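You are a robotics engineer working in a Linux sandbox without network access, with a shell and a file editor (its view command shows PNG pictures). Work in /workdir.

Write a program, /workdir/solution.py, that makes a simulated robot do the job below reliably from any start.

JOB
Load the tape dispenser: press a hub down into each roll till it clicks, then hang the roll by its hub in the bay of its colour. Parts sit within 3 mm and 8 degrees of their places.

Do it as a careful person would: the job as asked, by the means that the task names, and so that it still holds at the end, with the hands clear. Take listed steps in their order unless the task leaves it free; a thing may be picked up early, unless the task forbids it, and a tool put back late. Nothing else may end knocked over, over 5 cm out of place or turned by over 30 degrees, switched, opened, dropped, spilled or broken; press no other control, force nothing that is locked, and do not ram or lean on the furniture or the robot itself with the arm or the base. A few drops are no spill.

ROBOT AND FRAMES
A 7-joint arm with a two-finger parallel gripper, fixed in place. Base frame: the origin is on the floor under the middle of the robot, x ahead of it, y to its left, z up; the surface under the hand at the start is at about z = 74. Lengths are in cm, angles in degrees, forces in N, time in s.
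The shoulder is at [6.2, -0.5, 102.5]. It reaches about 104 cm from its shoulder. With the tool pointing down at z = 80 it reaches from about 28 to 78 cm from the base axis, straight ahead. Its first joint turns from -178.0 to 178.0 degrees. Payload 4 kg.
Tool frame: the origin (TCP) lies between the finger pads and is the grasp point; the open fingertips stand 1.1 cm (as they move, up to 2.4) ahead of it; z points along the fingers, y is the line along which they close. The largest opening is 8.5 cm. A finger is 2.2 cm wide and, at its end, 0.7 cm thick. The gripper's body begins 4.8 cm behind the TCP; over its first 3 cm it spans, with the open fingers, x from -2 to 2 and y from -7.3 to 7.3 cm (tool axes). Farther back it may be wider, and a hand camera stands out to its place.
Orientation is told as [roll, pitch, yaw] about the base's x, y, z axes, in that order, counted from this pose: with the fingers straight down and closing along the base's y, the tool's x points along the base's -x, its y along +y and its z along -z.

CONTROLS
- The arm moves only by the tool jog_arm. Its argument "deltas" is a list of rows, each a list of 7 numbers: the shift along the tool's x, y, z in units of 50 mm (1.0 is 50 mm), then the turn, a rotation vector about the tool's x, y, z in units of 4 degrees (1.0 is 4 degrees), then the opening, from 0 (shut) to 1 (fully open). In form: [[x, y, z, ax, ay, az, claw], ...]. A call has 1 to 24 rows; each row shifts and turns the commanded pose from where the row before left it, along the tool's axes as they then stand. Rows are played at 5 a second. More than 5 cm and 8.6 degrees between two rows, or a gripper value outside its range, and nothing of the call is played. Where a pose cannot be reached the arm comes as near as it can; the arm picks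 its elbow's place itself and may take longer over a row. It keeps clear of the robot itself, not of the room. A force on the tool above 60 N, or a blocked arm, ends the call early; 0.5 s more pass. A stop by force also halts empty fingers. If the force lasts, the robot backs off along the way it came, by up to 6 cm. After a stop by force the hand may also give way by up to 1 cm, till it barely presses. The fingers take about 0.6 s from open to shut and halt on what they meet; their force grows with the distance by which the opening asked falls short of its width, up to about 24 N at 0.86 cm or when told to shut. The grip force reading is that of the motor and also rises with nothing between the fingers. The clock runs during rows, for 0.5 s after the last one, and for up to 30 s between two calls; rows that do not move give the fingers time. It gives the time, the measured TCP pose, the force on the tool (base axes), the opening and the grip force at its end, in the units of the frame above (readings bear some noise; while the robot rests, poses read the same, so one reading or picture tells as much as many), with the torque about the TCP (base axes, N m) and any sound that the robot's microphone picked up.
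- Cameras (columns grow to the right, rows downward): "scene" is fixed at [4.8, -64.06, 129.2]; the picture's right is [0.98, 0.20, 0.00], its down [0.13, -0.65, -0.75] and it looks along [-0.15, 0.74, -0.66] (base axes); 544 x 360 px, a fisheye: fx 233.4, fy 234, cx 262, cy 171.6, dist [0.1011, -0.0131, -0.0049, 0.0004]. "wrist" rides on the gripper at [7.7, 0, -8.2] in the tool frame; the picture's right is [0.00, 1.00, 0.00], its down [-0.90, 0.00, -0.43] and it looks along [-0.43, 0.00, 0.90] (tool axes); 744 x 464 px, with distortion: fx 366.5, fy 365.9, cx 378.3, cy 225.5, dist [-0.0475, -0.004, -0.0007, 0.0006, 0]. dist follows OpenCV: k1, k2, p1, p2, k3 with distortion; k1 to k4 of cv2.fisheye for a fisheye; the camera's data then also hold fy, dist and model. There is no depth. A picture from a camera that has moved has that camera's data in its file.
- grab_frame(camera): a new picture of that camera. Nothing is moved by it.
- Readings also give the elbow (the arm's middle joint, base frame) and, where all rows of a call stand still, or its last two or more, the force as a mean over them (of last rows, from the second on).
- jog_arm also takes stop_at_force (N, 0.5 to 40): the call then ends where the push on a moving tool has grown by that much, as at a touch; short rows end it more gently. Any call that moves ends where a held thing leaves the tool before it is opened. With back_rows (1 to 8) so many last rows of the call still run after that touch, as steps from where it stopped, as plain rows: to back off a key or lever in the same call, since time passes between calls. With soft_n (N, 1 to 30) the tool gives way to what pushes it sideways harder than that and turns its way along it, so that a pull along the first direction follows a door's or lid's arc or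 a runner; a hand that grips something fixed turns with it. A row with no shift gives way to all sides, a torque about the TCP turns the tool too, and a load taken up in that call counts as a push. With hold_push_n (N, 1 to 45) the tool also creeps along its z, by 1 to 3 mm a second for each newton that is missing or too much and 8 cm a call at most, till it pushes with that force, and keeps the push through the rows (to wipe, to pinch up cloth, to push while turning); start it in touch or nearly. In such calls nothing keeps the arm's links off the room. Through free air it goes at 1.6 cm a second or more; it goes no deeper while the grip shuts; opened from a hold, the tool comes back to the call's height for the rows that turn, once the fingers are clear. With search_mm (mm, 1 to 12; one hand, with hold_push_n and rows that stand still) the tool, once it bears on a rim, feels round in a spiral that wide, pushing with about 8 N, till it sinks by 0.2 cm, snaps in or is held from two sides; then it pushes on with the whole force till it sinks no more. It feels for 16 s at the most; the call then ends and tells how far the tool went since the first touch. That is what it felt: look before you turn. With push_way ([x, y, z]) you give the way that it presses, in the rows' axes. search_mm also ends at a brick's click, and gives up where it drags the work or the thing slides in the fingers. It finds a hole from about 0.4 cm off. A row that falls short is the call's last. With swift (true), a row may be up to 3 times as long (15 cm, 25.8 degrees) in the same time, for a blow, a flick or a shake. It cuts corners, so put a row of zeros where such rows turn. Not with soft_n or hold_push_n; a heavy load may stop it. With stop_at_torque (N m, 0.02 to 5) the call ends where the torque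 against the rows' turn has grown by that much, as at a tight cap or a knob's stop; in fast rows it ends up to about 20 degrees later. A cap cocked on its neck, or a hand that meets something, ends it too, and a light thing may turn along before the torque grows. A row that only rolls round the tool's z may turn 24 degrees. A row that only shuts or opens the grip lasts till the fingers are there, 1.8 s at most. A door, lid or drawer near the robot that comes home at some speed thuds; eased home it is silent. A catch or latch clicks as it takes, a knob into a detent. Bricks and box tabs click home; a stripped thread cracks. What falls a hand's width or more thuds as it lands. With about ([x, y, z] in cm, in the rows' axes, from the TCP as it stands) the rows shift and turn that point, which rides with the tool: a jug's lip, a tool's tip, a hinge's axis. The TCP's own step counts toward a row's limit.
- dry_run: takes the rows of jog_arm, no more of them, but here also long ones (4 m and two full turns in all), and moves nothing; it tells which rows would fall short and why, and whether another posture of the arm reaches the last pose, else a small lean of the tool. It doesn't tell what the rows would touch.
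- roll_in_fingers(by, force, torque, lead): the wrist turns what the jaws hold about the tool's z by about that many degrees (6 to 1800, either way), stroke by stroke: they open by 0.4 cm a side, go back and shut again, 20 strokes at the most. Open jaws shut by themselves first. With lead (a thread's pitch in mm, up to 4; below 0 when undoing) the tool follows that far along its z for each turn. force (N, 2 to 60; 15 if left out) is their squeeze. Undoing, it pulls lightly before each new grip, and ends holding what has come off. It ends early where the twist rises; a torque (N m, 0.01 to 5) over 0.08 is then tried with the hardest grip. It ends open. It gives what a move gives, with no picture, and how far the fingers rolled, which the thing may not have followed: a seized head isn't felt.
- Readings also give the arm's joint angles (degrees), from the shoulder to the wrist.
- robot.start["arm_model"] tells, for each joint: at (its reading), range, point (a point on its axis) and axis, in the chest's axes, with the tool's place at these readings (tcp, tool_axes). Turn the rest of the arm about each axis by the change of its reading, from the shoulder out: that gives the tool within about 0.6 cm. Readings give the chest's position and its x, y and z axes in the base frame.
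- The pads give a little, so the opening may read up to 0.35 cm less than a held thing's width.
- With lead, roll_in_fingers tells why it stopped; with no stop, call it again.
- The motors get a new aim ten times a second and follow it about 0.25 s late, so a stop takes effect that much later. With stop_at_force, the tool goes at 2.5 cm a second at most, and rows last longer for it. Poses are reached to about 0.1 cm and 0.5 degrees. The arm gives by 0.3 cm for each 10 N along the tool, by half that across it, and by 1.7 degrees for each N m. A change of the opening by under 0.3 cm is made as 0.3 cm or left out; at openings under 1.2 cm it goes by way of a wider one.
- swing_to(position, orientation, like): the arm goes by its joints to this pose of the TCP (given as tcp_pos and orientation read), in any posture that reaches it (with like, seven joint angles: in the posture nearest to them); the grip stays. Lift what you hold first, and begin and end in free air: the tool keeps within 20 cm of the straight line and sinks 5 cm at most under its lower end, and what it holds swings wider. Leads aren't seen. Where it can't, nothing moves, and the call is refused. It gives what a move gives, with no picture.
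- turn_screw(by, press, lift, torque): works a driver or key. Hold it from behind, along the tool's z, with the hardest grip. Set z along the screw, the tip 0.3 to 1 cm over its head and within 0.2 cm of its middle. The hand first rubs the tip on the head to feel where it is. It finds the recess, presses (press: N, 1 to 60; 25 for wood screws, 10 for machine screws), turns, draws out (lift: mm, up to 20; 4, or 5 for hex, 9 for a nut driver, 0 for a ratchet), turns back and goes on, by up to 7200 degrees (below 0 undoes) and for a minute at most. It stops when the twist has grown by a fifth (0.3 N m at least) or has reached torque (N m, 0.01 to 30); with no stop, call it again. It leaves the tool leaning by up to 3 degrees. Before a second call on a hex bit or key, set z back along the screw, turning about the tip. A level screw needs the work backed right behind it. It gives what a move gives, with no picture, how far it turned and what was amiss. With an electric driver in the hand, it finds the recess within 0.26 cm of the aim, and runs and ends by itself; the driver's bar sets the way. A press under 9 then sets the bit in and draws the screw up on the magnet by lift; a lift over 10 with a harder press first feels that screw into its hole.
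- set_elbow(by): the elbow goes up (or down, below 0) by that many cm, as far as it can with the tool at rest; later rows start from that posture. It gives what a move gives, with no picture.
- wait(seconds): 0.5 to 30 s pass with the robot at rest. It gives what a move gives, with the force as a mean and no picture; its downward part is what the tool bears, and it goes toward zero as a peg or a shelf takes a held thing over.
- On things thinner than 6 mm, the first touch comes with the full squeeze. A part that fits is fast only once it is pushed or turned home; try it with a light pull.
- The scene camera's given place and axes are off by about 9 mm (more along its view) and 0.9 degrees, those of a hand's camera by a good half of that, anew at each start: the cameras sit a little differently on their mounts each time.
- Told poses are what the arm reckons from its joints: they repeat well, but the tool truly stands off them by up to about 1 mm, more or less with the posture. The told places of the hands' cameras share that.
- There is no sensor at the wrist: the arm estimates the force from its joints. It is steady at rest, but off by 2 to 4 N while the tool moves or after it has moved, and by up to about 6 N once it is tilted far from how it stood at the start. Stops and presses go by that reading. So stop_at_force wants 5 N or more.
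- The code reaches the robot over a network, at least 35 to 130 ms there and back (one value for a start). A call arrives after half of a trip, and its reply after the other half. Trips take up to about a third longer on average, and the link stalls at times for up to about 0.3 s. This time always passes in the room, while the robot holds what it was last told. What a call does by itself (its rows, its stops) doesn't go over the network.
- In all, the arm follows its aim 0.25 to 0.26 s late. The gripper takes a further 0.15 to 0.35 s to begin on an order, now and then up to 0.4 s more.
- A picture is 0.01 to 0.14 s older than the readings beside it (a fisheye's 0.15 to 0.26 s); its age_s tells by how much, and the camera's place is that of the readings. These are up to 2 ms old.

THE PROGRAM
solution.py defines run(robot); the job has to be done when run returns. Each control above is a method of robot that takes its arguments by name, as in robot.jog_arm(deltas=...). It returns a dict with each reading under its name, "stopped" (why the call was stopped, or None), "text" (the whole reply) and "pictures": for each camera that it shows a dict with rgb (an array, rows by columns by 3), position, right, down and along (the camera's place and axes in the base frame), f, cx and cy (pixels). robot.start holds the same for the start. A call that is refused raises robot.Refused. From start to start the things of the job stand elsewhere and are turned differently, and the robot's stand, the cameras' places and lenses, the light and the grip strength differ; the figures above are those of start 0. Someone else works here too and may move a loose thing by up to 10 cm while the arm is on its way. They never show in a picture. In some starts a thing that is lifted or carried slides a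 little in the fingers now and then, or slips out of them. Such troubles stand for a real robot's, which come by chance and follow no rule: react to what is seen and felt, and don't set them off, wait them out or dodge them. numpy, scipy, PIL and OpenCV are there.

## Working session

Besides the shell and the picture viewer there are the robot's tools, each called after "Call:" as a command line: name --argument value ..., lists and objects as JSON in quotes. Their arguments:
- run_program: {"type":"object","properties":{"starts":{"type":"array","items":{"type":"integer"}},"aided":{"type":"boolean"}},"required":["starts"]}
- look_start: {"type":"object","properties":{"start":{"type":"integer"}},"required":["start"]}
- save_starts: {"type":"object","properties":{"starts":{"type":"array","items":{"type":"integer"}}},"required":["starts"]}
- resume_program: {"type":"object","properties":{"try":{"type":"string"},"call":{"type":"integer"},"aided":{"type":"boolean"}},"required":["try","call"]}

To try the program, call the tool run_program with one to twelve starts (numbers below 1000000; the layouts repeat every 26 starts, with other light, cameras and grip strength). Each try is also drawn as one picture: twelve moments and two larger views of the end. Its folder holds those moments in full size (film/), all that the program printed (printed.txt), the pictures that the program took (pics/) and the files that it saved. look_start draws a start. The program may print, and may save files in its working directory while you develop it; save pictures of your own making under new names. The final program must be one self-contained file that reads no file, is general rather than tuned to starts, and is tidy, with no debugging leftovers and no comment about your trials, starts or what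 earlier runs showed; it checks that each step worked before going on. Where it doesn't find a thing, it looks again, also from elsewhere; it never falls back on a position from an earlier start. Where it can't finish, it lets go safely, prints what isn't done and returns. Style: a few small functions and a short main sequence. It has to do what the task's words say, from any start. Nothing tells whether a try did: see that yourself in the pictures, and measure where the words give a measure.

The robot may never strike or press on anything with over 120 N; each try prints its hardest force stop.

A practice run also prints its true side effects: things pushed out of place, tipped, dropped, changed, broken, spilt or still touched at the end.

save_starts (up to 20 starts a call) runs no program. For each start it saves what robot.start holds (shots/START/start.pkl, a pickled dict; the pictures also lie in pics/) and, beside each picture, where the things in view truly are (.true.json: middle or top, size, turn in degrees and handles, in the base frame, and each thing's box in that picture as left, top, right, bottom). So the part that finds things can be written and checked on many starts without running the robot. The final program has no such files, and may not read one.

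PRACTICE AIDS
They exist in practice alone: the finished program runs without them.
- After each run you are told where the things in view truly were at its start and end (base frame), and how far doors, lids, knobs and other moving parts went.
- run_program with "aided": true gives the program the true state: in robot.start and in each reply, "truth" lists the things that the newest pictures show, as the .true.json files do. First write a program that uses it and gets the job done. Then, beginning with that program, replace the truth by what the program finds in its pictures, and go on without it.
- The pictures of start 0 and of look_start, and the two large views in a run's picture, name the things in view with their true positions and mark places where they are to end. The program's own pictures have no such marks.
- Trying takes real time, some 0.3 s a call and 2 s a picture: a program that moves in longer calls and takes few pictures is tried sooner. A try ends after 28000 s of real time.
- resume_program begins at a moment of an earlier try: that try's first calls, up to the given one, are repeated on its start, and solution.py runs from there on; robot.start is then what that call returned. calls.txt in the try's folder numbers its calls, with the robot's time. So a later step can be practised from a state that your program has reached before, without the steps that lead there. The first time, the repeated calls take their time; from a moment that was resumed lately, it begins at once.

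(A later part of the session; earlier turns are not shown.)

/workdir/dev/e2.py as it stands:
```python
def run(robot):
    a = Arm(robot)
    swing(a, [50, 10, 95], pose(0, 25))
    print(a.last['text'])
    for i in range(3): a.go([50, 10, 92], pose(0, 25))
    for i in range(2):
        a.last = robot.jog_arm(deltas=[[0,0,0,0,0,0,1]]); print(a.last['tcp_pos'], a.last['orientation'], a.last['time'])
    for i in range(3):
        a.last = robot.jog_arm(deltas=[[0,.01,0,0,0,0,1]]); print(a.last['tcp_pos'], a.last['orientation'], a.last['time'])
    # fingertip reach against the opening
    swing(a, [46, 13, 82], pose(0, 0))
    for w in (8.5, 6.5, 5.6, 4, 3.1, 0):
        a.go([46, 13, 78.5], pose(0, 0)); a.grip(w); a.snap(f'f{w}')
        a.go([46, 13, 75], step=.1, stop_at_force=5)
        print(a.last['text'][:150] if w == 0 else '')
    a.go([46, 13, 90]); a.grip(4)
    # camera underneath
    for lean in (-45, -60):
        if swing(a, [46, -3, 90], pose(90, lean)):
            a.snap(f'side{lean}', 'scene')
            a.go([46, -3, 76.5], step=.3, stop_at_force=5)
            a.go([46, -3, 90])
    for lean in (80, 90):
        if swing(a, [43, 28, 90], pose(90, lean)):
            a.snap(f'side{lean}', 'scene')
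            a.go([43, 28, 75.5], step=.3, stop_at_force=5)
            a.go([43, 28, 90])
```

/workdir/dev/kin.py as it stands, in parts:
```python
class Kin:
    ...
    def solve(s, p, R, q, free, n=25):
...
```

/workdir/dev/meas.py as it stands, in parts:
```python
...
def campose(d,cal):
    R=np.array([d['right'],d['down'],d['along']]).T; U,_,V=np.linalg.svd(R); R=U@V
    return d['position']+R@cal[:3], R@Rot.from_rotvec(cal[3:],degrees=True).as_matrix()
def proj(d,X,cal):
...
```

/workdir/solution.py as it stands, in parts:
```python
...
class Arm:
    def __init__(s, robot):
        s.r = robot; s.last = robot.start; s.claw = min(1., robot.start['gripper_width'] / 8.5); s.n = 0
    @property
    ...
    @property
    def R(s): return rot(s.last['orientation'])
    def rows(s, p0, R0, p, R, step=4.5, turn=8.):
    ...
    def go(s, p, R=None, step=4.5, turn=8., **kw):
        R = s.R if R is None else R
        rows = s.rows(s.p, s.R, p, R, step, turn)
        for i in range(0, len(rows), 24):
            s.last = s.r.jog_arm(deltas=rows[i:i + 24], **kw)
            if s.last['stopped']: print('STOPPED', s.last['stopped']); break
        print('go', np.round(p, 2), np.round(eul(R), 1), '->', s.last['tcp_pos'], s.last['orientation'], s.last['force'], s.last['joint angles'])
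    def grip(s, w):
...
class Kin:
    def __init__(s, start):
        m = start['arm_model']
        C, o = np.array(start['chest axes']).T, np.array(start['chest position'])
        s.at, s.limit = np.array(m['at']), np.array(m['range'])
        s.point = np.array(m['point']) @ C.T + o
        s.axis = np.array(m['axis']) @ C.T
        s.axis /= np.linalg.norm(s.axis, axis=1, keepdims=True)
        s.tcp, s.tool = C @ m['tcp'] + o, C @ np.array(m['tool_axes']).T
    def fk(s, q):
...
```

View /tmp/m.png

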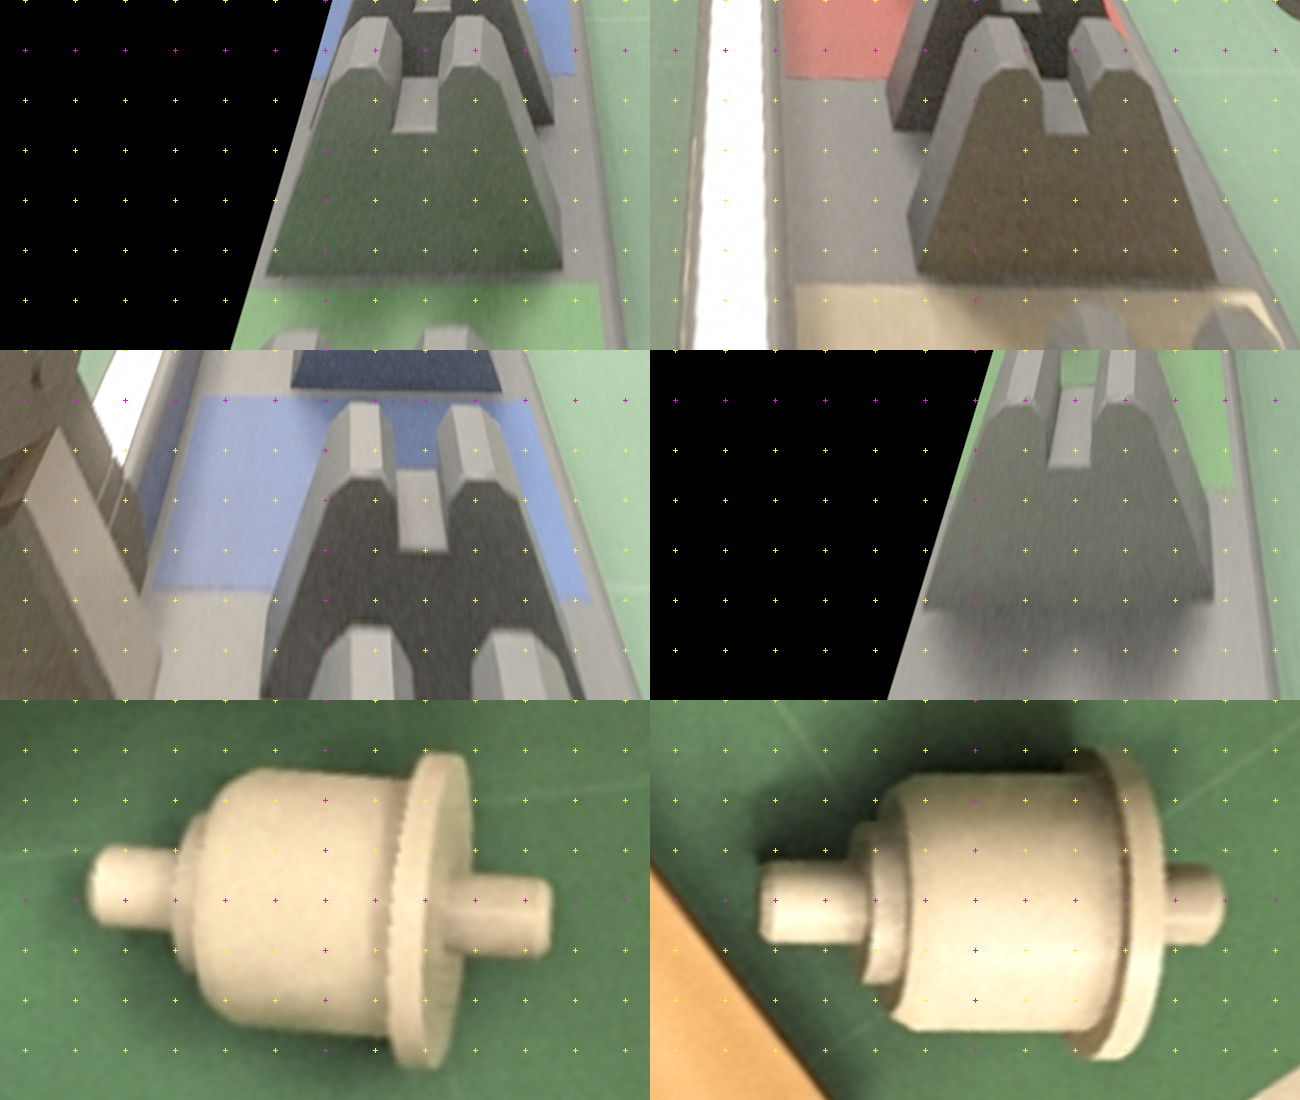

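```bash
cd /workdir; mkdir -p src; cat > src/a_geo.py <<'E'
"""Load the tape dispenser: press a hub into each roll, then hang each roll in the bay of its colour.

The parts are found by fitting their outlines to pictures of the wrist camera. Each grip is chosen
so that both the pick and the turned-over set-down are in reach and clear of everything else.
Lengths are in cm, angles in degrees, and poses are 4 x 4 matrices in the base frame.
"""
import functools
import itertools

import cv2
import numpy as np
from numpy.linalg import inv, norm
from scipy.optimize import linear_sum_assignment
from scipy.spatial import ConvexHull
from scipy.spatial.transform import Rotation

X, Y, Z = np.eye(3)
DOWN = np.diag([-1.0, 1.0, -1.0])


class Setback(Exception):
    """A step did not work out and has to be tried afresh."""


# ---------------------------------------------------------------- poses

def pose(position=(0, 0, 0), axes=np.eye(3)):
    result = np.eye(4)
    result[:3, :3], result[:3, 3] = axes, position
    return result


def turn(vector):
    return Rotation.from_rotvec(vector, degrees=True).as_matrix()


def shifted(frame, by):
    return pose(by) @ frame


def apply(frame, points):
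    return points @ frame[..., :3, :3].swapaxes(-1, -2) + (
        frame[..., None, :3, 3] if frame.ndim > 2 else frame[:3, 3])


def unit(vectors):
    return vectors / (norm(vectors, axis=-1, keepdims=True) + 1e-9)


def angle(a, b):
    return np.degrees(np.arccos(np.clip(unit(a) @ unit(b), -1, 1)))


def tipped(heading, tilt):
    """Axes whose z leans from upright by tilt, towards heading."""
    return turn(heading * Z) @ turn(tilt * Y)


def grid(*axes):
    return np.array(list(itertools.product(*axes)), float)


def spread(start, end, step):
    """Evenly spaced points between two points, without the ends."""
    count = max(1, round(norm(np.subtract(end, start)) / step))
    return np.linspace(start, end, 2 * count + 1)[1::2]


# ---------------------------------------------------------------- shapes of the parts and the hand

class Shape:
    """A solid made of convex pieces, with the edges that show in a picture.

    loops are closed polygons, rings are circles (x, y, z, radius) about z, and barrels are
    cylinders (radius, from z, to z) whose outline depends on where they are seen from.
    """

    def __init__(self, pieces, loops=(), rings=(), barrels=(), step=0.3):
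        self.pieces, self.barrels, self.step = pieces, barrels, step
        self.planes = [np.unique(ConvexHull(piece).equations.round(5), axis=0) for piece in pieces]
        self.radius = norm(np.vstack(pieces), axis=1).max()
        self.lines = [np.empty((0, 6))]
        for loop in loops:
            self.lines += [line(a, b, step) for a, b in zip(loop, np.roll(loop, 1, 0))]
        for *centre, radius in rings:
            rim = circle(max(12, round(2 * np.pi * radius / step)))
            self.lines.append(np.hstack([centre + radius * rim, np.cross(Z, rim)]))

    def edges(self, eye):
        """Points and tangents of the edges that an eye at this place sees."""
        lines = list(self.lines)
        for (radius, low, high), side in itertools.product(self.barrels, (-1, 1)):
            distance = np.hypot(*eye[:2])
            if distance > 1.2 * radius:
                bearing = np.arctan2(eye[1], eye[0]) + side * np.arccos(radius / distance)
                foot = radius * np.array([np.cos(bearing), np.sin(bearing), 0])
                lines.append(line(foot + low * Z, foot + high * Z, self.step * 0.7))
        lines = np.vstack(lines)
        lines = lines[~self.hides(eye, lines[:, :3])]
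        return lines[:, :3], lines[:, 3:]

    def hides(self, eye, points, margin=-0.02):
        """Which of the points lie behind this solid, grown by the margin."""
        hidden = np.zeros(len(points), bool)
        for planes in self.planes:
            outside = planes[:, :3] @ eye + planes[:, 3] - margin
            rate = (points - eye) @ planes[:, :3].T + 1e-9
            enter = np.where(rate < 0, -outside / rate, 0).max(1)
            hidden |= enter < np.where(rate > 0, -outside / rate, 1).min(1).clip(max=1)
        return hidden


def line(start, end, step):
    points = spread(start, end, step)
    return np.hstack([points, np.tile(unit(np.subtract(end, start)), (len(points), 1))])


def circle(count):
    bearings = np.arange(count) * 2 * np.pi / count
    return np.stack([np.cos(bearings), np.sin(bearings), 0 * bearings], 1)


def lathe(*profile):
    """Corners of a round piece with the given (radius, z) profile."""
    return np.vstack([radius * circle(20) + z * Z for radius, z in profile])


def rectangle(xs, ys, z):
    return grid(xs, ys, [z])[[0, 1, 3, 2]]


def round_shape(barrels, rings, pieces=()):
    return Shape([lathe((r, low), (r, high)) for r, low, high in barrels] + list(pieces),
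                 rings=[(0, 0, z, r) for r, z in rings], barrels=barrels, step=0.25)


def block_shape(half, height, holes=()):
    sides = (-half, half)
    return Shape([grid(sides, sides, (0, height))], [rectangle(sides, sides, z) for z in (0, height)],
                 holes, step=0.8)


def dispenser_shape():
    """x runs along the row of bays and y away from the cutter bar; the origin is under the base."""
    pieces = [grid((-11.3, 11.3), (-5.9, 5.9), (0, 0.8)), grid((-10.9, 10.9), (-5.5, -4.0), (0, 3.6))]
    loops = [rectangle((-11.25, 11.25), (-5.85, 5.85), 0.7), rectangle((-10.8, 10.8), (-5.3, -4.2), 3.7)]
    half_cheek = np.array([(0, 3.75), (0.44, 3.75), (0.44, 4.65), (0.85, 5.05), (1.3, 5.05), (1.65, 4.65), (3, 0.8)])
    for x in BAYS:
        loops.append(rectangle((x - 1.2, x + 1.2), (-3.65, 5.45), 0.82))
        for side in (-1, 1):
            faces = (x + 1.4 * side, x + 2.15 * side)
            pieces.append(grid(faces, (SEAT[1] - 0.44, SEAT[1] + 0.44), (0.8, 3.75)))
            outline = np.vstack([half_cheek[1:], half_cheek[:0:-1] * (-1, 1)]) + (SEAT[1], 0)
            loops += [np.insert(outline, 0, face, 1) for face in faces]
            for way in (-1, 1):
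                horn = np.vstack([half_cheek[2:], (0.44, 0.8)]) * (way, 1) + (SEAT[1], 0)
                pieces.append(np.vstack([np.insert(horn, 0, face, 1) for face in faces]))
    return Shape(pieces, loops, step=0.8)


def leaflet_shape():
    """The origin is at the middle of the foot of the sheet, which leans back along x."""
    sheet = np.array([(0, -21, 0), (0, 21, 0), (13.4, 21, 26.5), (13.4, -21, 26.5)])
    return Shape([np.vstack([sheet, grid([19.3], (-21, 21), [0])])], [sheet], step=1.0)


def fingertip(opening):
    """How far the fingertips stand ahead of the TCP; they swing forward as they close."""
    return 2.41 - 1.3 * (max(opening - 1.6, 0) / 6.9) ** 2


@functools.cache
def hand_shape(opening):
    gap, tip = opening / 2, fingertip(opening)
    pad = np.vstack([grid((-1.1, 1.1), (gap, gap + 0.72), [tip]),
                     grid((-1.1, 1.1), (gap, gap + 0.85), [tip - 1.2])])
    shank = np.vstack([pad[4:], grid((-1.35, 1.35), (gap, gap + 1.6), [tip - 3.7])])
    links = np.vstack([grid((-2, 2), (gap, gap + 1.6), [tip - 3.5]), grid((-1.4, 1.4), [gap + 3.1], [tip - 5.2]),
                       grid((-2, 2), (0.5, 6.5), [-8.5])])
    body = [grid((-2, 2), (-3.8, 3.8), (-6.5, -8)), lathe((3.9, -8), (4.0, -14), (4.8, -15), (4.8, -24)),
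            grid((-5.3, 0), (-2, 2), (-7.9, -14)), grid((3, 8.8), (-2.3, 2.3), (-8.6, -12))]
    return Shape([piece * (1, side, 1) for piece in (pad, shank, links) for side in (-1, 1)] + body)


@functools.cache
def skin(shape, step=0.9):
    """Points all over the surface of a shape, closer together near its origin."""
    points = []
    for piece in shape.pieces:
        for a, b, c in piece[ConvexHull(piece).simplices]:
            count = int(max(norm(a - b), norm(b - c), norm(c - a)) / step * 2) + 2
            u, v = grid(*[np.linspace(0, 1, count)] * 2).T
            points.append((a + np.outer(u, b - a) + np.outer(v, c - a))[u + v < 1.001])
    points = np.vstack(points)
    size = step * np.where(norm(points, axis=1) < 6, 0.7, 1.8)[:, None]
    first = np.unique(np.hstack([np.floor(points / size), size]), axis=0, return_index=True)[1]
    return np.vstack([points[first], *shape.pieces])


BAYS = (-8.1, -2.7, 2.7, 8.1)
SEAT = np.array([0, 1.8, 4.15])
HOLES = grid((-4.6, 4.6), (-4.6, 4.6), [1.6])
HUB_ENDS = [(0.4, -2.25, -1.25), (0.8, -1.25, -0.95), (1.55, 0.95, 1.25), (0.4, 1.25, 2.25)]
HUB_RINGS = [(0.38, -2.23), (0.8, -1.25), (1.55, 0.95), (1.55, 1.25), (0.38, 2.23)]
HUB = round_shape(HUB_ENDS + [(1.28, -0.75, 0.95)], HUB_RINGS + [(1.28, -0.75), (1.1, -0.95)],
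                  [lathe((1.1, -0.95), (1.28, -0.75))])
ROLL = round_shape([(2.8, -0.95, 0.95)], [(2.8, -0.95), (2.8, 0.95), (1.42, 0.95)])
LOADED_ROLL = round_shape(HUB_ENDS + [(2.8, -0.95, 0.95)], HUB_RINGS + [(2.8, -0.95), (2.8, 0.95), (1.42, -0.95)])
ROLL_BLOCK = block_shape(8, 1.6)
HUB_BLOCK = block_shape(6, 1.4, [(x, y, 1.4, 0.5) for x, y in grid((-3.3, 3.3), (-3.3, 3.3))])
DISPENSER = dispenser_shape()
LEAFLET = leaflet_shape()


class Thing:
    def __init__(self, shape, frame, name=""):
        self.shape, self.frame, self.name = shape, frame, name

    @property
    def centre(self):
        return self.frame[:3, 3]

    @property
    def axis(self):
        return self.frame[:3, 2]

    def edges(self, eye):
        points, tangents = self.shape.edges(apply(inv(self.frame), eye))
        return apply(self.frame, points), tangents @ self.frame[:3, :3].T

    def hides(self, eye, points, margin):
        back = inv(self.frame)
        return self.shape.hides(apply(back, eye), apply(back, points), margin)


E
cat > src/b_vis.py <<'E'
# ---------------------------------------------------------------- seeing

FLAT = np.array([1, 1, 0.002, 0.002, 0.002, 10])
FREE = np.array([1, 1, 1, 20, 20, 20])


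class View:
    """An undistorted picture of the wrist camera. mount is the camera's error, shared by all views."""

    def __init__(self, picture, hand, mount):
        self.lens = np.array([[picture["f"], 0, picture["cx"]], [0, picture["fy"], picture["cy"]], [0, 0, 1]])
        axes = Rotation.from_matrix(np.array([picture[k] for k in ("right", "down", "along")]).T).as_matrix()
        self.told, self.mount, self.hand = pose(picture["position"], axes), mount, hand
        size = picture["rgb"].shape[1::-1]
        maps = cv2.initUndistortRectifyMap(self.lens, np.array(picture["dist"]), None, self.lens, size, cv2.CV_32FC1)
        self.image = cv2.GaussianBlur(cv2.remap(picture["rgb"].astype(np.float32), *maps, cv2.INTER_CUBIC), (0, 0), 0.7)
        self.free = np.zeros(size[::-1], np.uint8)
        self.free[4:-4, 4:-4] = 1
        for piece in hand.shape.pieces[:6]:
            corners = self.project(apply(hand.frame, piece[piece[:, 2] > -9])).round().astype(np.int32)
            cv2.fillConvexPoly(self.free, cv2.convexHull(corners), 0)
        self.free = cv2.erode(self.free, np.ones((9, 9), np.uint8))

    @property
    def frame(self):
        return self.told @ self.mount

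    @property
    def eye(self):
        return self.frame[:3, 3]

    def project(self, points):
        rays = apply(inv(self.frame), points) @ self.lens.T
        return rays[..., :2] / np.maximum(rays[..., 2:], 0.1)

    def normals(self, points, tangents):
        return unit(self.project(points + 0.01 * tangents) - self.project(points))[:, ::-1] * (1, -1)

    def shows(self, pixels):
        return sample(self.free, pixels) > 0

    @functools.cached_property
    def directions(self):
        """Per pixel: how clearly an edge runs there (as a vector at twice its angle), and if it is in view."""
        smooth = cv2.GaussianBlur(self.image, (0, 0), 1.0)
        gx, gy = (cv2.Sobel(smooth, cv2.CV_32F, *order, scale=1 / 8) for order in ((1, 0), (0, 1)))
        weight = self.free / ((gx * gx + gy * gy).sum(2) + 3.5 ** 2)
        return np.dstack([(gx * gx - gy * gy).sum(2) * weight, 2 * (gx * gy).sum(2) * weight, self.free]).astype(np.float32)

    def nearest_edges(self, pixels, normals, reach):
        """Signed distance from each pixel, along its normal, to the likeliest edge, and that edge's strength."""
        steps = np.arange(-reach - 1, reach + 1.01, 0.5)
        profile = sample(self.image, pixels[:, None] + steps[:, None] * normals[:, None])
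        slope = norm(profile[:, 2:] - profile[:, :-2], axis=2)
        left, middle, right = slope[:, :-2], slope[:, 1:-1], slope[:, 2:]
        peaks = np.where((middle >= left) & (middle > right), middle, 0)
        merit = peaks / (peaks + 15) * np.exp(-(steps[2:-2] / reach) ** 2)
        best = np.arange(len(pixels)), merit.argmax(1)
        between = 0.25 * (left[best] - right[best]) / np.minimum(left[best] - 2 * middle[best] + right[best], -1e-6)
        return steps[2:-2][best[1]] + between.clip(-0.25, 0.25), peaks[best]


def sample(image, pixels):
    """Values of an image at pixel positions; zero outside of it."""
    flat = np.resize(pixels.astype(np.float32).clip(-9, 9999), (pixels.size // 2048 + 1, 1024, 2))
    values = cv2.remap(image, flat, None, cv2.INTER_LINEAR).reshape(-1, *image.shape[2:])
    return values[:pixels.size // 2].reshape(pixels.shape[:-1] + image.shape[2:])


def visible_edges(thing, view, others):
    points, tangents = thing.edges(view.eye)
    seen = view.shows(view.project(points))
    for other in others:
        if other is not thing and norm(other.centre - thing.centre) < other.shape.radius + thing.shape.radius + 10:
            seen &= ~other.hides(view.eye, points, -0.05)
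    return points[seen], tangents[seen]


def edge_equations(thing, view, others, reach):
    """Weighted linear equations for small motions of the thing and of the camera that meet the edges."""
    points, tangents = visible_edges(thing, view, others)
    pixels, normals = view.project(points), view.normals(points, tangents)
    gaps, strength = view.nearest_edges(pixels, normals, reach)
    slope = np.stack([((view.project(points + 0.01 * axis) - pixels) * normals).sum(1) / 0.01 for axis in (X, Y, Z)], 1)
    axes = view.frame[:3, :3]
    own = np.hstack([slope, np.radians(np.cross(points - thing.centre, slope))])
    camera = -np.hstack([slope @ axes, np.radians(np.cross(points - view.eye, slope)) @ axes])
    weights = strength / (strength + 6) / (1 + (3 * gaps / reach) ** 2)
    return own, camera, gaps, weights, (strength > 4) & (abs(gaps) < 1)


def fit(things, views, others=(), freedom=FREE, reaches=(8, 5, 3, 3, 2, 2), calibrate=False):
    """Moves the things (and the camera's mount) onto the edges in the views.

    Returns for each thing the share of its visible edges that the pictures confirm.
    """
    size = 6 * len(things) + 6
    scale = np.hstack([np.tile(freedom, len(things)), np.full(6, 1.0 if calibrate else 1e-6)])
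    for reach in reaches:
        matrix, vector, shares = np.diag(scale ** -2.0), np.zeros(size), []
        for i, thing in enumerate(things):
            parts = [edge_equations(thing, view, others, reach) for view in views]
            own, camera, gaps, weights, confirmed = (np.concatenate(part) for part in zip(*parts))
            rows = np.zeros((len(gaps), size))
            rows[:, 6 * i:6 * i + 6], rows[:, -6:] = own, camera
            matrix += rows.T * weights @ rows
            vector += rows.T @ (weights * gaps)
            shares.append(confirmed.sum() / (len(confirmed) + 10))
        steps = np.linalg.solve(matrix, vector).reshape(-1, 6)
        for thing, step in zip(things, steps):
            thing.frame = pose(thing.centre + step[:3], turn(step[3:]) @ thing.frame[:3, :3])
        views[0].mount[:] = views[0].mount @ pose(steps[-1, :3], turn(steps[-1, 3:]))
    return shares


def search(shape, views, centres, rotations, count=1, apart=2.0):
    """The placings of a shape, out of all centres and rotations, whose edges match the views best."""
    scores = np.zeros((len(centres), len(rotations)))
    tiles = np.unique(np.floor((centres - centres.min(0)) / 14), axis=0, return_inverse=True)[1].ravel()
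    for tile, (j, axes) in itertools.product(range(tiles.max() + 1), enumerate(rotations)):
        places = centres[tiles == tile]
        thing, total, weight = Thing(shape, pose(places.mean(0), axes)), 0, 0
        for view in views:
            if angle(thing.centre - view.eye, view.frame[:3, 2]) < 50:
                points, tangents = thing.edges(view.eye)
                some = np.linspace(0, len(points) - 1, min(len(points), 90)).astype(int)
                u, v = view.normals(points[some], tangents[some]).T
                found = sample(view.directions, view.project(points[some] - thing.centre + places[:, None]))
                total += (found[..., 0] @ (u * u - v * v) + found[..., 1] @ (2 * u * v)) / len(some)
                weight += found[..., 2].mean(1)
        scores[tiles == tile, j] = total / (weight + 0.5)
    result = []
    while len(result) < count and scores.max() > 0:
        i, j = np.unravel_index(scores.argmax(), scores.shape)
        result.append(Thing(shape, pose(centres[i], rotations[j])))
        result[-1].score = scores[i, j]
        scores[norm(centres - centres[i], axis=1) < apart] = 0
    return result


E
cat > dev/t.py <<'E'
import pickle, glob, time, sys
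exec(''.join(open(f).read() for f in sorted(glob.glob('/workdir/src/*.py'))))
np.set_printoptions(suppress=True, linewidth=200, precision=3)
def load(f, mount):
    d = pickle.load(open(f, 'rb'))
    tool = pose(d['tcp'], Rotation.from_euler('xyz', d['ori'], degrees=True).as_matrix() @ DOWN)
    v = View(d, Thing(hand_shape(round(d.get('width', 8.5), 1)), tool), mount); v.truth = d.get('truth'); return v
def draw(v, things, others=(), k=1, mask=True, gamma=1):
    im = (255 * (v.image.clip(0, 255) / 255) ** gamma).astype(np.uint8)[..., ::-1].copy()
    if mask: im[(v.free - cv2.erode(v.free, np.ones((3, 3), np.uint8))) > 0] = (255, 255, 0)
    im = cv2.resize(im, None, fx=k, fy=k, interpolation=cv2.INTER_CUBIC)
    for t in things:
        for p in v.project(visible_edges(t, v, others)[0]):
            cv2.circle(im, tuple(np.round(((p + .5) * k - .5) * 16).astype(int)), 10, (255, 0, 255), -1, cv2.LINE_AA, 4)
    return im
def crop(v, t, im, k, r=70):
    c = (v.project(t.centre) * k).astype(int); r = int(r * k)
    return cv2.copyMakeBorder(im, r + 999, r + 999, r + 999, r + 999, 0)[c[1] + 999:c[1] + 999 + 2 * r, c[0] + 999:c[0] + 999 + 2 * r]
def tile(ims, cols):
    ims = list(ims) + [0 * ims[0]] * (-len(ims) % cols)
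    return np.vstack([np.hstack(ims[i:i + cols]) for i in range(0, len(ims), cols)])
E
cat > dev/v1.py <<'E'
exec(open('/workdir/dev/t.py').read())
c=np.load('/workdir/dev/cal11.npy'); M=pose(c[:3],turn(c[3:]))
L=lambda f: load(f'/workdir/runs/{f}.pkl',M)
V=[L('006_start11/d0'),L('006_start11/d1'),L('004_start11/d2'),L('004_start11/r1'),L('004_start11/leaf'),L('005_start11/f3.1')]
d=Thing(DISPENSER,pose([60.2,13.2,74.6],turn(-90*Z)))
t=time.time(); print(fit([d],V[:4],freedom=FLAT),time.time()-t,d.frame)
l=Thing(LEAFLET,pose([82.6-9.65,13.4,74.6])); b=Thing(ROLL_BLOCK,pose([56.8,35.6,74.6]))
cv2.imwrite('/tmp/m.png',tile([draw(v,[d,l,b],k=1.2,gamma=.7) for v in V],2))
print(len(skin(hand_shape(4.5))))
E
python3 dev/v1.py
```

```text
[np.float64(0.5342657342657343)] 0.11046624183654785 [[ 0.009  1.    -0.    60.171]
 [-1.     0.009 -0.    13.178]
 [-0.     0.     1.    74.636]
 [ 0.     0.     0.     1.   ]]
986
```

View /tmp/m.png

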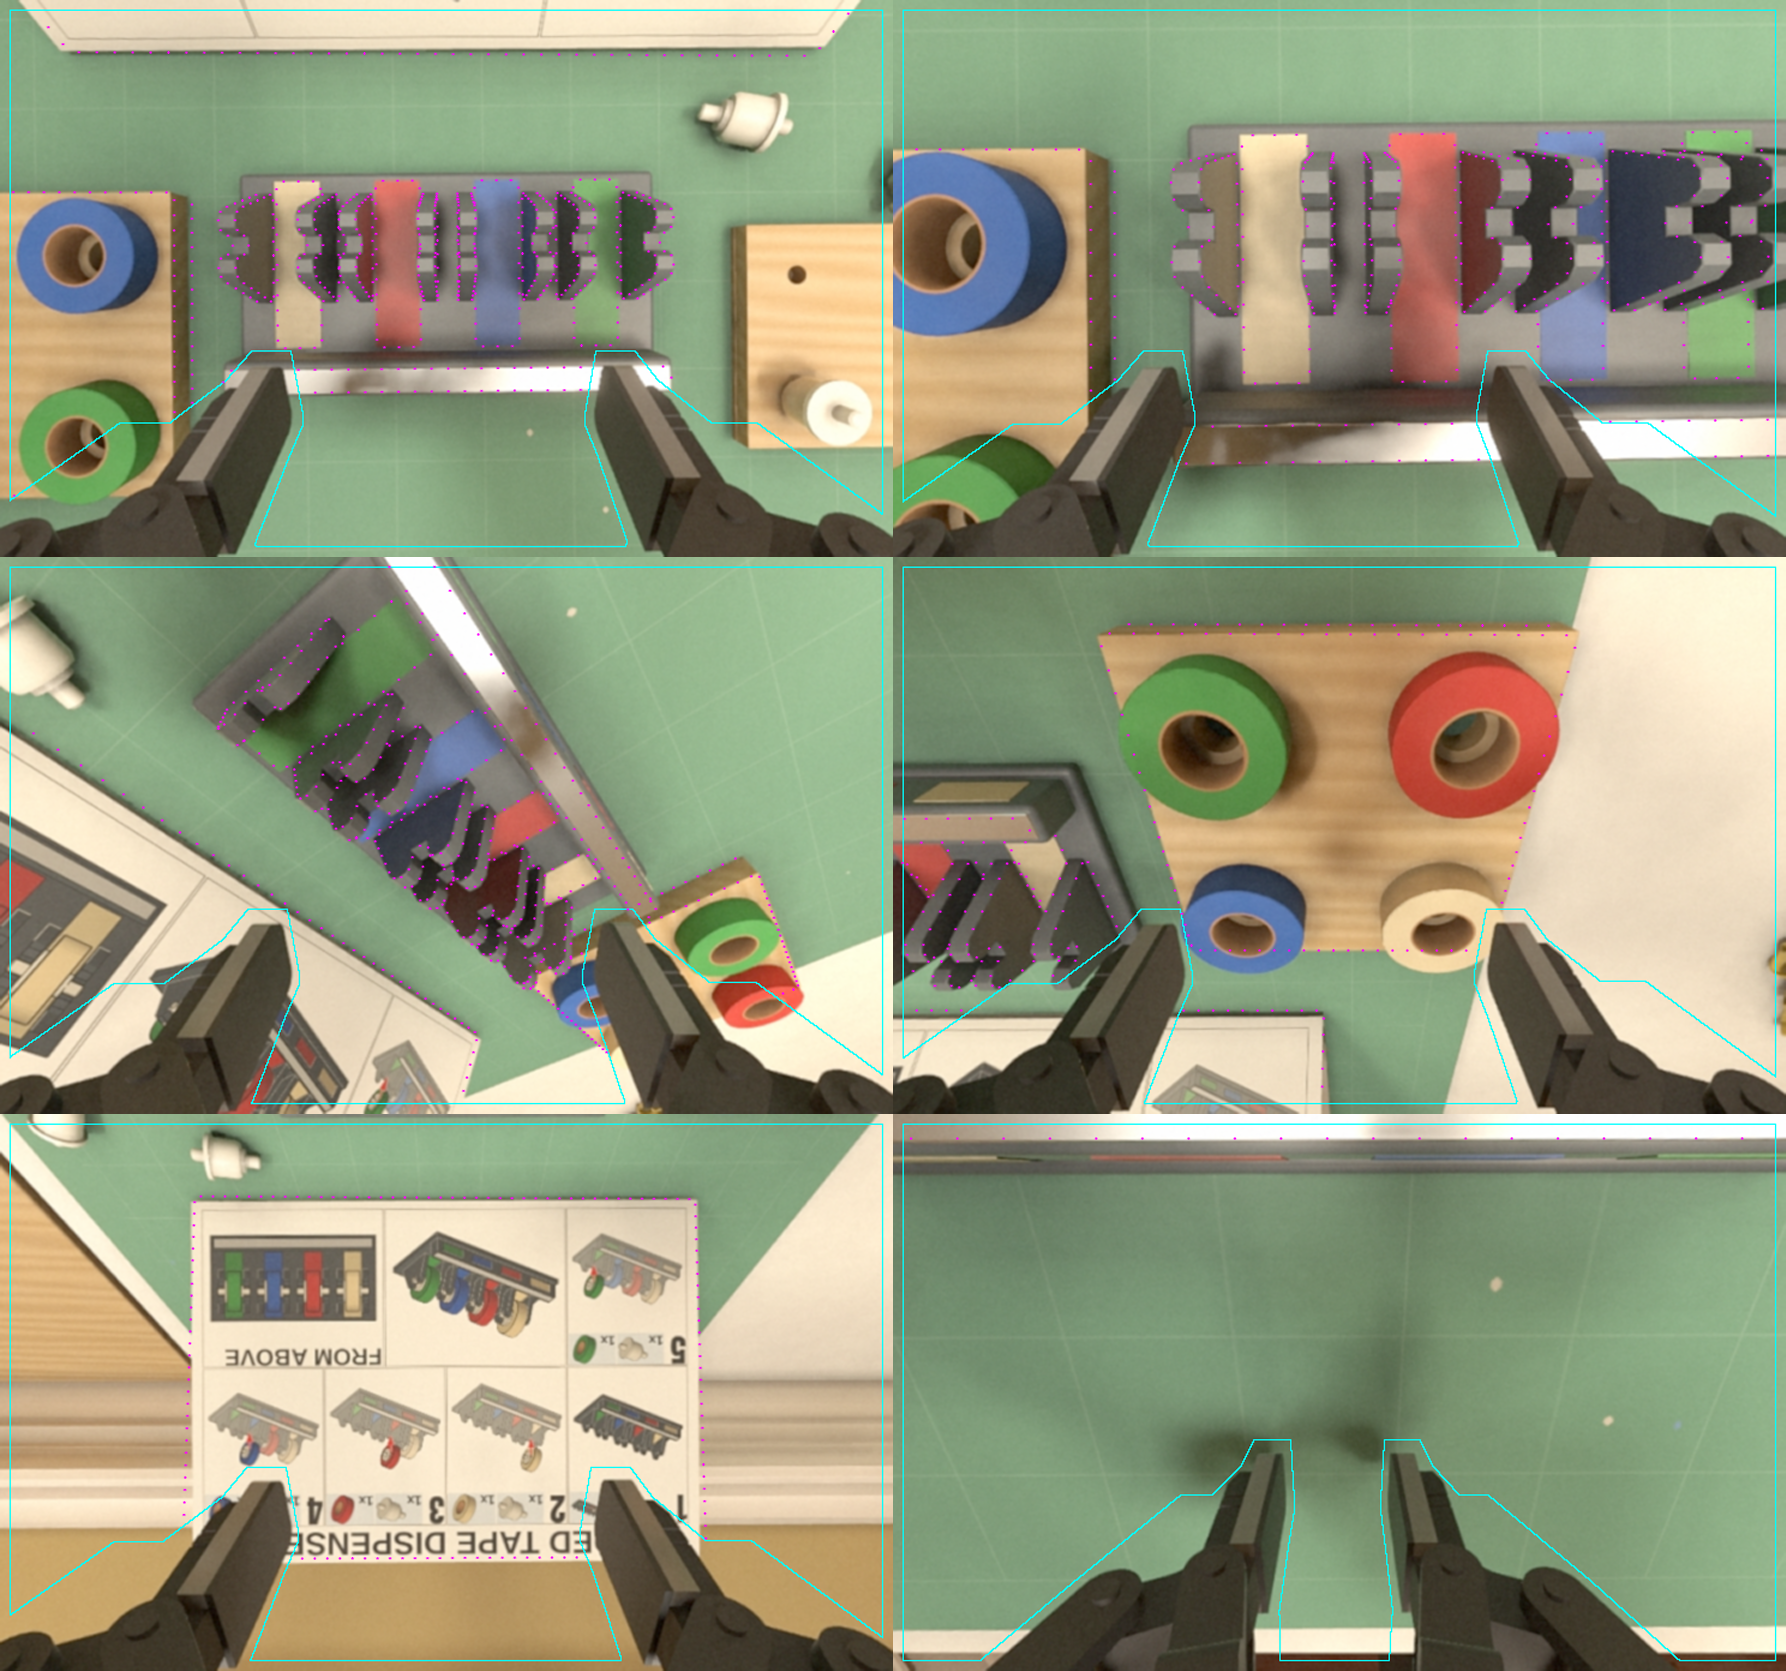

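```bash
cd /workdir; cat > dev/v2.py <<'E'
exec(open('/workdir/dev/t.py').read())
c=np.load('/workdir/dev/cal11.npy'); M=pose(c[:3],turn(c[3:]))
L=lambda f: load(f'/workdir/runs/{f}.pkl',M)
for f,pts in (('005_start11/f3.1',[(247,359),(189,380),(301,284),(324,284),(284,355),(306,355)]),('006_start11/d0',[(125,414),(17,433),(212,306),(236,306),(150,398),(178,398)])):
    v=L(f); T=inv(v.hand.frame)@v.frame
    for p in pts:
        d=T[:3,:3]@inv(v.lens)@[*p,1]
        print(f,p,[ (T[:3,3]+d*(x-T[0,3])/d[0]).round(2) for x in (1.1,1.4,1.95)])
print(fingertip(3.1),fingertip(8.5),fingertip(5.6),fingertip(6.5),fingertip(4))
E
python3 dev/v2.py
```

```text
005_start11/f3.1 (247, 359) [array([ 1.1 , -3.09, -1.51]), array([ 1.4 , -2.95, -1.81]), array([ 1.95, -2.7 , -2.35])]
005_start11/f3.1 (189, 380) [array([ 1.1 , -4.26, -2.17]), array([ 1.4 , -4.07, -2.44]), array([ 1.95, -3.73, -2.94])]
005_start11/f3.1 (301, 284) [array([ 1.1 , -2.33,  1.87]), array([ 1.4 , -2.22,  1.43]), array([ 1.95, -2.03,  0.62])]
005_start11/f3.1 (324, 284) [array([ 1.1 , -1.55,  1.87]), array([ 1.4 , -1.48,  1.43]), array([ 1.95, -1.34,  0.62])]
005_start11/f3.1 (284, 355) [array([ 1.1 , -2.17, -1.37]), array([ 1.4 , -2.07, -1.68]), array([ 1.95, -1.89, -2.23])]
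005_start11/f3.1 (306, 355) [array([ 1.1 , -1.6 , -1.37]), array([ 1.4 , -1.53, -1.68]), array([ 1.95, -1.39, -2.23])]
006_start11/d0 (125, 414) [array([ 1.1 , -5.2 , -3.12]), array([ 1.4 , -4.97, -3.35]), array([ 1.95, -4.55, -3.77])]
006_start11/d0 (17, 433) [array([ 1.1 , -7.13, -3.55]), array([ 1.4 , -6.82, -3.76]), array([ 1.95, -6.25, -4.15])]
006_start11/d0 (212, 306) [array([ 1.1 , -4.84,  0.63]), array([ 1.4 , -4.62,  0.24]), array([ 1.95, -4.23, -0.48])]
006_start11/d0 (236, 306) [array([ 1.1 , -4.1 ,  0.63]), array([ 1.4 , -3.92,  0.24]), array([ 1.95, -3.58, -0.48])]
006_start11/d0 (150, 398) [array([ 1.1 , -4.89, -2.71]), array([ 1.4 , -4.67, -2.96]), array([ 1.95, -4.27, -3.42])]
006_start11/d0 (178, 398) [array([ 1.1 , -4.26, -2.71]), array([ 1.4 , -4.07, -2.96]), array([ 1.95, -3.72, -3.42])]
2.3485633270321364 1.11 1.9731169922285237 1.754402436462928 2.2527221172022687
```

```bash
cd /workdir; python3 - <<'E'
s=open('src/a_geo.py').read()
s=s.replace("rectangle((-11.25, 11.25), (-5.85, 5.85), 0.7)","rectangle((-11.3, 11.3), (-5.9, 5.9), 0.65)")
s=s.replace("grid((-1.35, 1.35), (gap, gap + 1.6), [tip - 3.7])])","grid((-1.15, 1.15), (gap, gap + 1.55), [tip - 3.9])])")
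s=s.replace("""grid((-2, 2), (gap, gap + 1.6), [tip - 3.5]), grid((-1.4, 1.4), [gap + 3.1], [tip - 5.2]),
                       grid((-2, 2), (0.5, 6.5), [-8.5])])""","""shank[4:], grid((-1.95, 1.95), (gap, gap + 1.2), [tip - 4.5]),
                       grid((-1.3, 1.3), [gap + 3], [tip - 4.6]), grid((-2, 2), (0.5, 6), [-8.5])])""")
s=s.replace("(13.4, 21, 26.5), (13.4, -21, 26.5)","(14.3, 21, 26.3), (14.3, -21, 26.3)")
open('src/a_geo.py','w').write(s)
E
cat > src/c_arm.py <<'E'
# ---------------------------------------------------------------- the arm

class Arm:
    """The robot's controls and its kinematics."""

    def __init__(self, robot):
        self.robot, self.reply, self.asked = robot, robot.start, robot.start["gripper_width"]
        model = robot.start["arm_model"]
        chest = pose(robot.start["chest position"], np.array(robot.start["chest axes"]).T)
        self.zero, self.limits = np.array(model["at"]), np.array(model["range"])
        self.pivots = apply(chest, np.array(model["point"]))
        self.hinges = unit(np.array(model["axis"]) @ chest[:3, :3].T)
        self.home = chest @ pose(model["tcp"], np.array(model["tool_axes"]).T)
        self.mount = np.eye(4)

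    @property
    def tool(self):
        return pose(self.reply["tcp_pos"], Rotation.from_euler("xyz", self.reply["orientation"], True).as_matrix() @ DOWN)

    @property
    def joints(self):
        return np.array(self.reply["joint angles"])

    @property
    def opening(self):
        return min(round(self.reply["gripper_width"], 1), 8.5)

    def forward(self, joints):
        """For each posture: the tool's pose, and a point on and the axis of each joint."""
        frames, pivots, hinges = np.tile(np.eye(4), (len(joints), 1, 1)), [], []
        for change, pivot, hinge in zip((joints - self.zero).T, self.pivots, self.hinges):
            pivots.append(frames[:, :3, :3] @ pivot + frames[:, :3, 3])
            hinges.append(frames[:, :3, :3] @ hinge)
            frames[:, :3, :3] = frames[:, :3, :3] @ turn(np.outer(change, hinge))
            frames[:, :3, 3] = pivots[-1] - frames[:, :3, :3] @ pivot
        return frames @ self.home, np.stack(pivots, 1), np.stack(hinges, 1)

    def solve(self, tools, joints):
        """Postures that reach the tool poses from the given ones, with the elbow's swivel kept, and their ease."""
        joints = joints.copy()
        for _ in range(22):
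            frames, pivots, hinges = self.forward(joints)
            twist = Rotation.from_matrix(tools[:, :3, :3] @ frames[:, :3, :3].swapaxes(1, 2)).as_rotvec()
            error = np.hstack([(tools - frames)[:, :3, 3] / 30, twist])
            slopes = np.dstack([np.cross(hinges, frames[:, None, :3, 3] - pivots) / 30, hinges])
            slopes[:, 2] = 0
            step = (slopes @ np.linalg.solve(slopes.swapaxes(1, 2) @ slopes + 2e-3 * np.eye(6), error[..., None]))[..., 0]
            joints += np.degrees(step / np.maximum(1, 2 * abs(step).max(1, keepdims=True)))
            joints[:, 3] = joints[:, 3].clip(min=5)
        return joints, norm(error, axis=1) < 0.004

    def ease(self, joints):
        """How well a posture keeps off the joint limits and the straight elbow and wrist; below 0 is unfit."""
        room = np.minimum(joints - self.limits[:, 0], self.limits[:, 1] - joints).min(-1)
        room = np.minimum(room, np.minimum(joints[..., 3] - 8, 1.5 * abs(joints[..., 5]) - 10))
        return np.where(room < 4, -np.inf, room.clip(max=20) / 20 + 0.5 - abs(joints[..., 2]) / 200 - abs(joints[..., 4]) / 700)

    def postures(self, tools, hovers):
        """The easiest posture at each hover pose from which the matching tool pose is reached, with its ease."""
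        swivels = (0, -22, 22, -45, 45)
        seeds = np.array([[np.degrees(np.arctan2(t[1, 3], t[0, 3])), 40, s, 70, 0, 50, 0] for s in swivels for t in tools])
        low, low_reached = self.solve(np.tile(tools, (len(swivels), 1, 1)), seeds)
        high, high_reached = self.solve(np.tile(hovers, (len(swivels), 1, 1)), low)
        both = np.stack([low, high])
        both = np.concatenate([both, both * (1, 1, 1, 1, 1, -1, 1) + (0, 0, 0, 0, 180, 0, 180)], 1)
        both -= np.round(both[0] / 360) * 360
        reached = np.tile(low_reached & high_reached & (abs(high - low).max(1) < 40), 2)
        ease = np.where(reached, self.ease(both).min(0), -np.inf).reshape(-1, len(tools))
        best = ease.argmax(0), np.arange(len(tools))
        return both[1].reshape(-1, len(tools), 7)[best], ease[best]

    def play(self, rows, **options):
        self.reply = self.robot.jog_arm(deltas=[[*map(float, row), min(self.asked / 8.5, 1.0)] for row in rows], **options)

    def slide(self, goal, step=2.0, force=None):
        """Moves the tool straight to a pose. Returns False if something stopped it on the way."""
        change = inv(self.tool) @ goal
        twist = Rotation.from_matrix(change[:3, :3]).as_rotvec(degrees=True)
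        count = int(max(norm(change[:3, 3]) / step, norm(twist) / 4)) + 1
        rows = [np.r_[change[:3, 3] @ turn(twist * i / count) / 5, twist / 4] / count for i in range(count)]
        for first in range(0, count, 24):
            self.play(rows[first:first + 24], **({"stop_at_force": force} if force else {}))
            if self.reply["stopped"]:
                return False
        return True

    def swing(self, joints):
        goal = self.forward(joints[None])[0][0]
        angles = Rotation.from_matrix(goal[:3, :3] @ DOWN).as_euler("xyz", True)
        try:
            self.reply = self.robot.swing_to(position=goal[:3, 3].tolist(), orientation=angles.tolist(), like=joints.tolist())
        except self.robot.Refused as refusal:
            raise Setback(f"a move was refused: {refusal}")
        if self.reply["stopped"]:
            raise Setback(f"a move was stopped: {self.reply['stopped']}")

    def fingers(self, opening):
        self.asked = opening
        self.play([np.zeros(6)] * 2)

    def look(self):
        picture = self.robot.grab_frame(camera="wrist")["pictures"]["wrist"]
        return View(picture, Thing(hand_shape(self.opening), self.tool), self.mount)


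# ---------------------------------------------------------------- keeping clear

class Relief:
    """Height maps of the things on the table, grown by ever wider margins."""

    CELL, CORNER, SIZE = 0.2, np.array([10, -80]), (550, 850)
    MARGINS = (0.12, 0.25, 0.5, 1.0, 2.0, 4.0, 6.0)

    def __init__(self, things, table):
        heights = np.full(self.SIZE, table, np.float32)
        for thing in things:
            for piece, planes in zip(thing.shape.pieces, thing.shape.planes):
                cells = self.cells(apply(thing.frame, piece))
                window = tuple(slice(low, high + 1) for low, high in zip(cells.min(0), cells.max(0)))
                places = np.moveaxis(np.mgrid[window], 0, -1) * self.CELL + self.CORNER
                planes = planes @ inv(thing.frame)
                rise = np.where(abs(planes[:, 2]) < 1e-4, 1e-4, planes[:, 2])
                levels = -(places @ planes[:, :2].T + planes[:, 3]) / rise
                top = levels[..., rise > 0].min(-1)
                heights[window] = np.maximum(heights[window], np.where(top > levels[..., rise < 0].max(-1), top, 0))
        disks = [cv2.getStructuringElement(cv2.MORPH_ELLIPSE, (2 * round(m / self.CELL) + 1,) * 2) for m in self.MARGINS]
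        self.maps = np.dstack([cv2.dilate(heights, disk) + m for disk, m in zip(disks, self.MARGINS)])

    def cells(self, points):
        return np.rint((points[..., :2] - self.CORNER) / self.CELL).astype(int).clip(0, np.subtract(self.SIZE, 1))

    def room(self, points):
        """How many of the margins each point keeps."""
        cells = self.cells(points)
        return (points[..., 2:] > self.maps[cells[..., 0], cells[..., 1]]).sum(-1)

    def hand_room(self, tools, points):
        """The margins kept by the hand at each tool pose. Its body is allowed one less than its fingers."""
        return (self.room(apply(tools, points)) - (points[:, 2] < -4)).min(-1)

    def arm_clear(self, arm, joints):
        pivots = arm.forward(joints)[1]
        forearm = np.linspace(pivots[:, 3], pivots[:, 5], 8, axis=1)
        return (self.room(forearm) == len(self.MARGINS)).all(1)


def route(arm, relief, goal, points):
    """Postures to pass on a way to the goal posture that keeps the points of the hand clear."""
    start, random = arm.joints, np.random.default_rng()
    wanted = min(4, relief.hand_room(arm.forward(np.array([start, goal]))[0], points).min())

    def clear(way):
        joints = np.vstack([spread(a, b, 4) for a, b in zip(way, way[1:])])
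        tools = arm.forward(joints)[0]
        return (relief.hand_room(tools, points) >= wanted).all() and relief.arm_clear(arm, joints).all() \
            and norm(tools[:, :2, 3], axis=1).min() > 35

    for attempt in range(1500):
        shares = np.sort(random.uniform(0, 1, min(attempt, 1 + attempt % 2)))
        wander = random.normal((0, -1, 0, 0.5, 0, 0, 0), (0.5, 0.6, 0.5, 1, 1, 1, 1), (len(shares), 7))
        stops = start + np.outer(shares, goal - start) + wander * (2 + attempt / 50)
        way = [start, *stops.clip(arm.limits[:, 0] + 5, arm.limits[:, 1] - 5), goal]
        if clear(way):
            return [q for a, b in zip(way, way[1:]) for q in np.linspace(a, b, int(abs(b - a).max() / 90) + 2)[1:]]
    raise Setback("no clear way was found")


E
cat > dev/e4.py <<'E'
import pickle, time
LENS = pose((7.7, 0, -8.2), np.array([(0, 1, 0), (-0.902, 0, -0.431), (-0.431, 0, 0.902)]).T)
def aim(target, distance, heading, lean):
    axes = turn((heading - 180) * Z) @ turn(lean * Y) @ DOWN
    return pose(np.array(target) - axes @ apply(LENS, distance * Z), axes)
def truth_things(robot):
    T = robot.start['truth']; return T
def run(robot):
    arm = Arm(robot); n = [0]; T = {}
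    def shot(name):
        r = robot.grab_frame(camera='wrist'); d = dict(r['pictures']['wrist']); d.update(truth=r['truth'], tcp=arm.reply['tcp_pos'], ori=arm.reply['orientation'], width=arm.opening)
        pickle.dump(d, open(f'{name}.pkl', 'wb'))
        for k in {t['name'] for t in r['truth']}: T[k] = [t for t in r['truth'] if t['name'] == k] + [t for t in T.get(k, []) if k == 'tape hub' and all(norm(np.subtract(t['centre'], u['centre'])) > 1 for u in r['truth'] if u['name'] == k)]
    def go(tools, relief):
        tools = np.array(tools); q, e = arm.postures(tools, tools); pts = skin(hand_shape(8.5))
        e = np.where(relief.hand_room(tools, pts) >= 5, e, -np.inf) - np.arange(len(e)) * .2
        if e.max() < -99: print('no view'); return False
        t = time.time(); way = route(arm, relief, q[e.argmax()], pts)
        for s in way: arm.swing(s)
        print(len(way), round(time.time() - t, 1), q[e.argmax()].round(), arm.joints, arm.reply['time'], arm.reply['tcp_pos'])
        return True
    relief = Relief([], 82)
    for i, (x, y, lean) in enumerate([(52, -22, 22), (52, 5, 22), (52, 32, 22), (72, 30, 36), (72, 5, 36), (72, -20, 36)]):
        go([aim((x, y, 75), 40, 0, lean)], relief); shot(f's{i}')
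    things = []
    for name, shape, dy in (('tape dispenser', DISPENSER, 0), ('roll block', ROLL_BLOCK, 0), ('hub block', HUB_BLOCK, 0)):
        t = T[name][0]; things.append(Thing(shape, pose([*t['centre'][:2], 74.6], turn(t['yaw'] * Z))))
    t = T['dispenser leaflet'][0]; things.append(Thing(LEAFLET, pose([*t['centre'][:2], 74.6], turn((t['yaw'] + 90) * Z)) @ pose((-9.65, 0, 0))))
    relief = Relief(things, 79)
    for i, h in enumerate(T['tape hub']):
        for j, side in enumerate((-3, 3)):
            if go([shifted(aim(h['centre'], 21, 0, l), side * Y) for l in (20, 30, 40)], relief): shot(f'h{i}{j}')
    if go([aim(T['tape dispenser'][0]['centre'], 24, 0, l) for l in (25, 35)], relief): shot('d0')
    c = T['roll block'][0]['centre']
    for i, (hd, d) in enumerate(((25, 32), (25, 21), (105, 24), (-55, 24))):
        if go([aim(c, d, hd + k, l) for l, k in ((20, 0), (10, 0), (30, 0), (20, -np.sign(hd - 25) * 25), (30, -np.sign(hd - 25) * 25))], relief): shot(f'r{i}')
E
cat src/*.py dev/e4.py > solution.py
```

```text
(no output)
```

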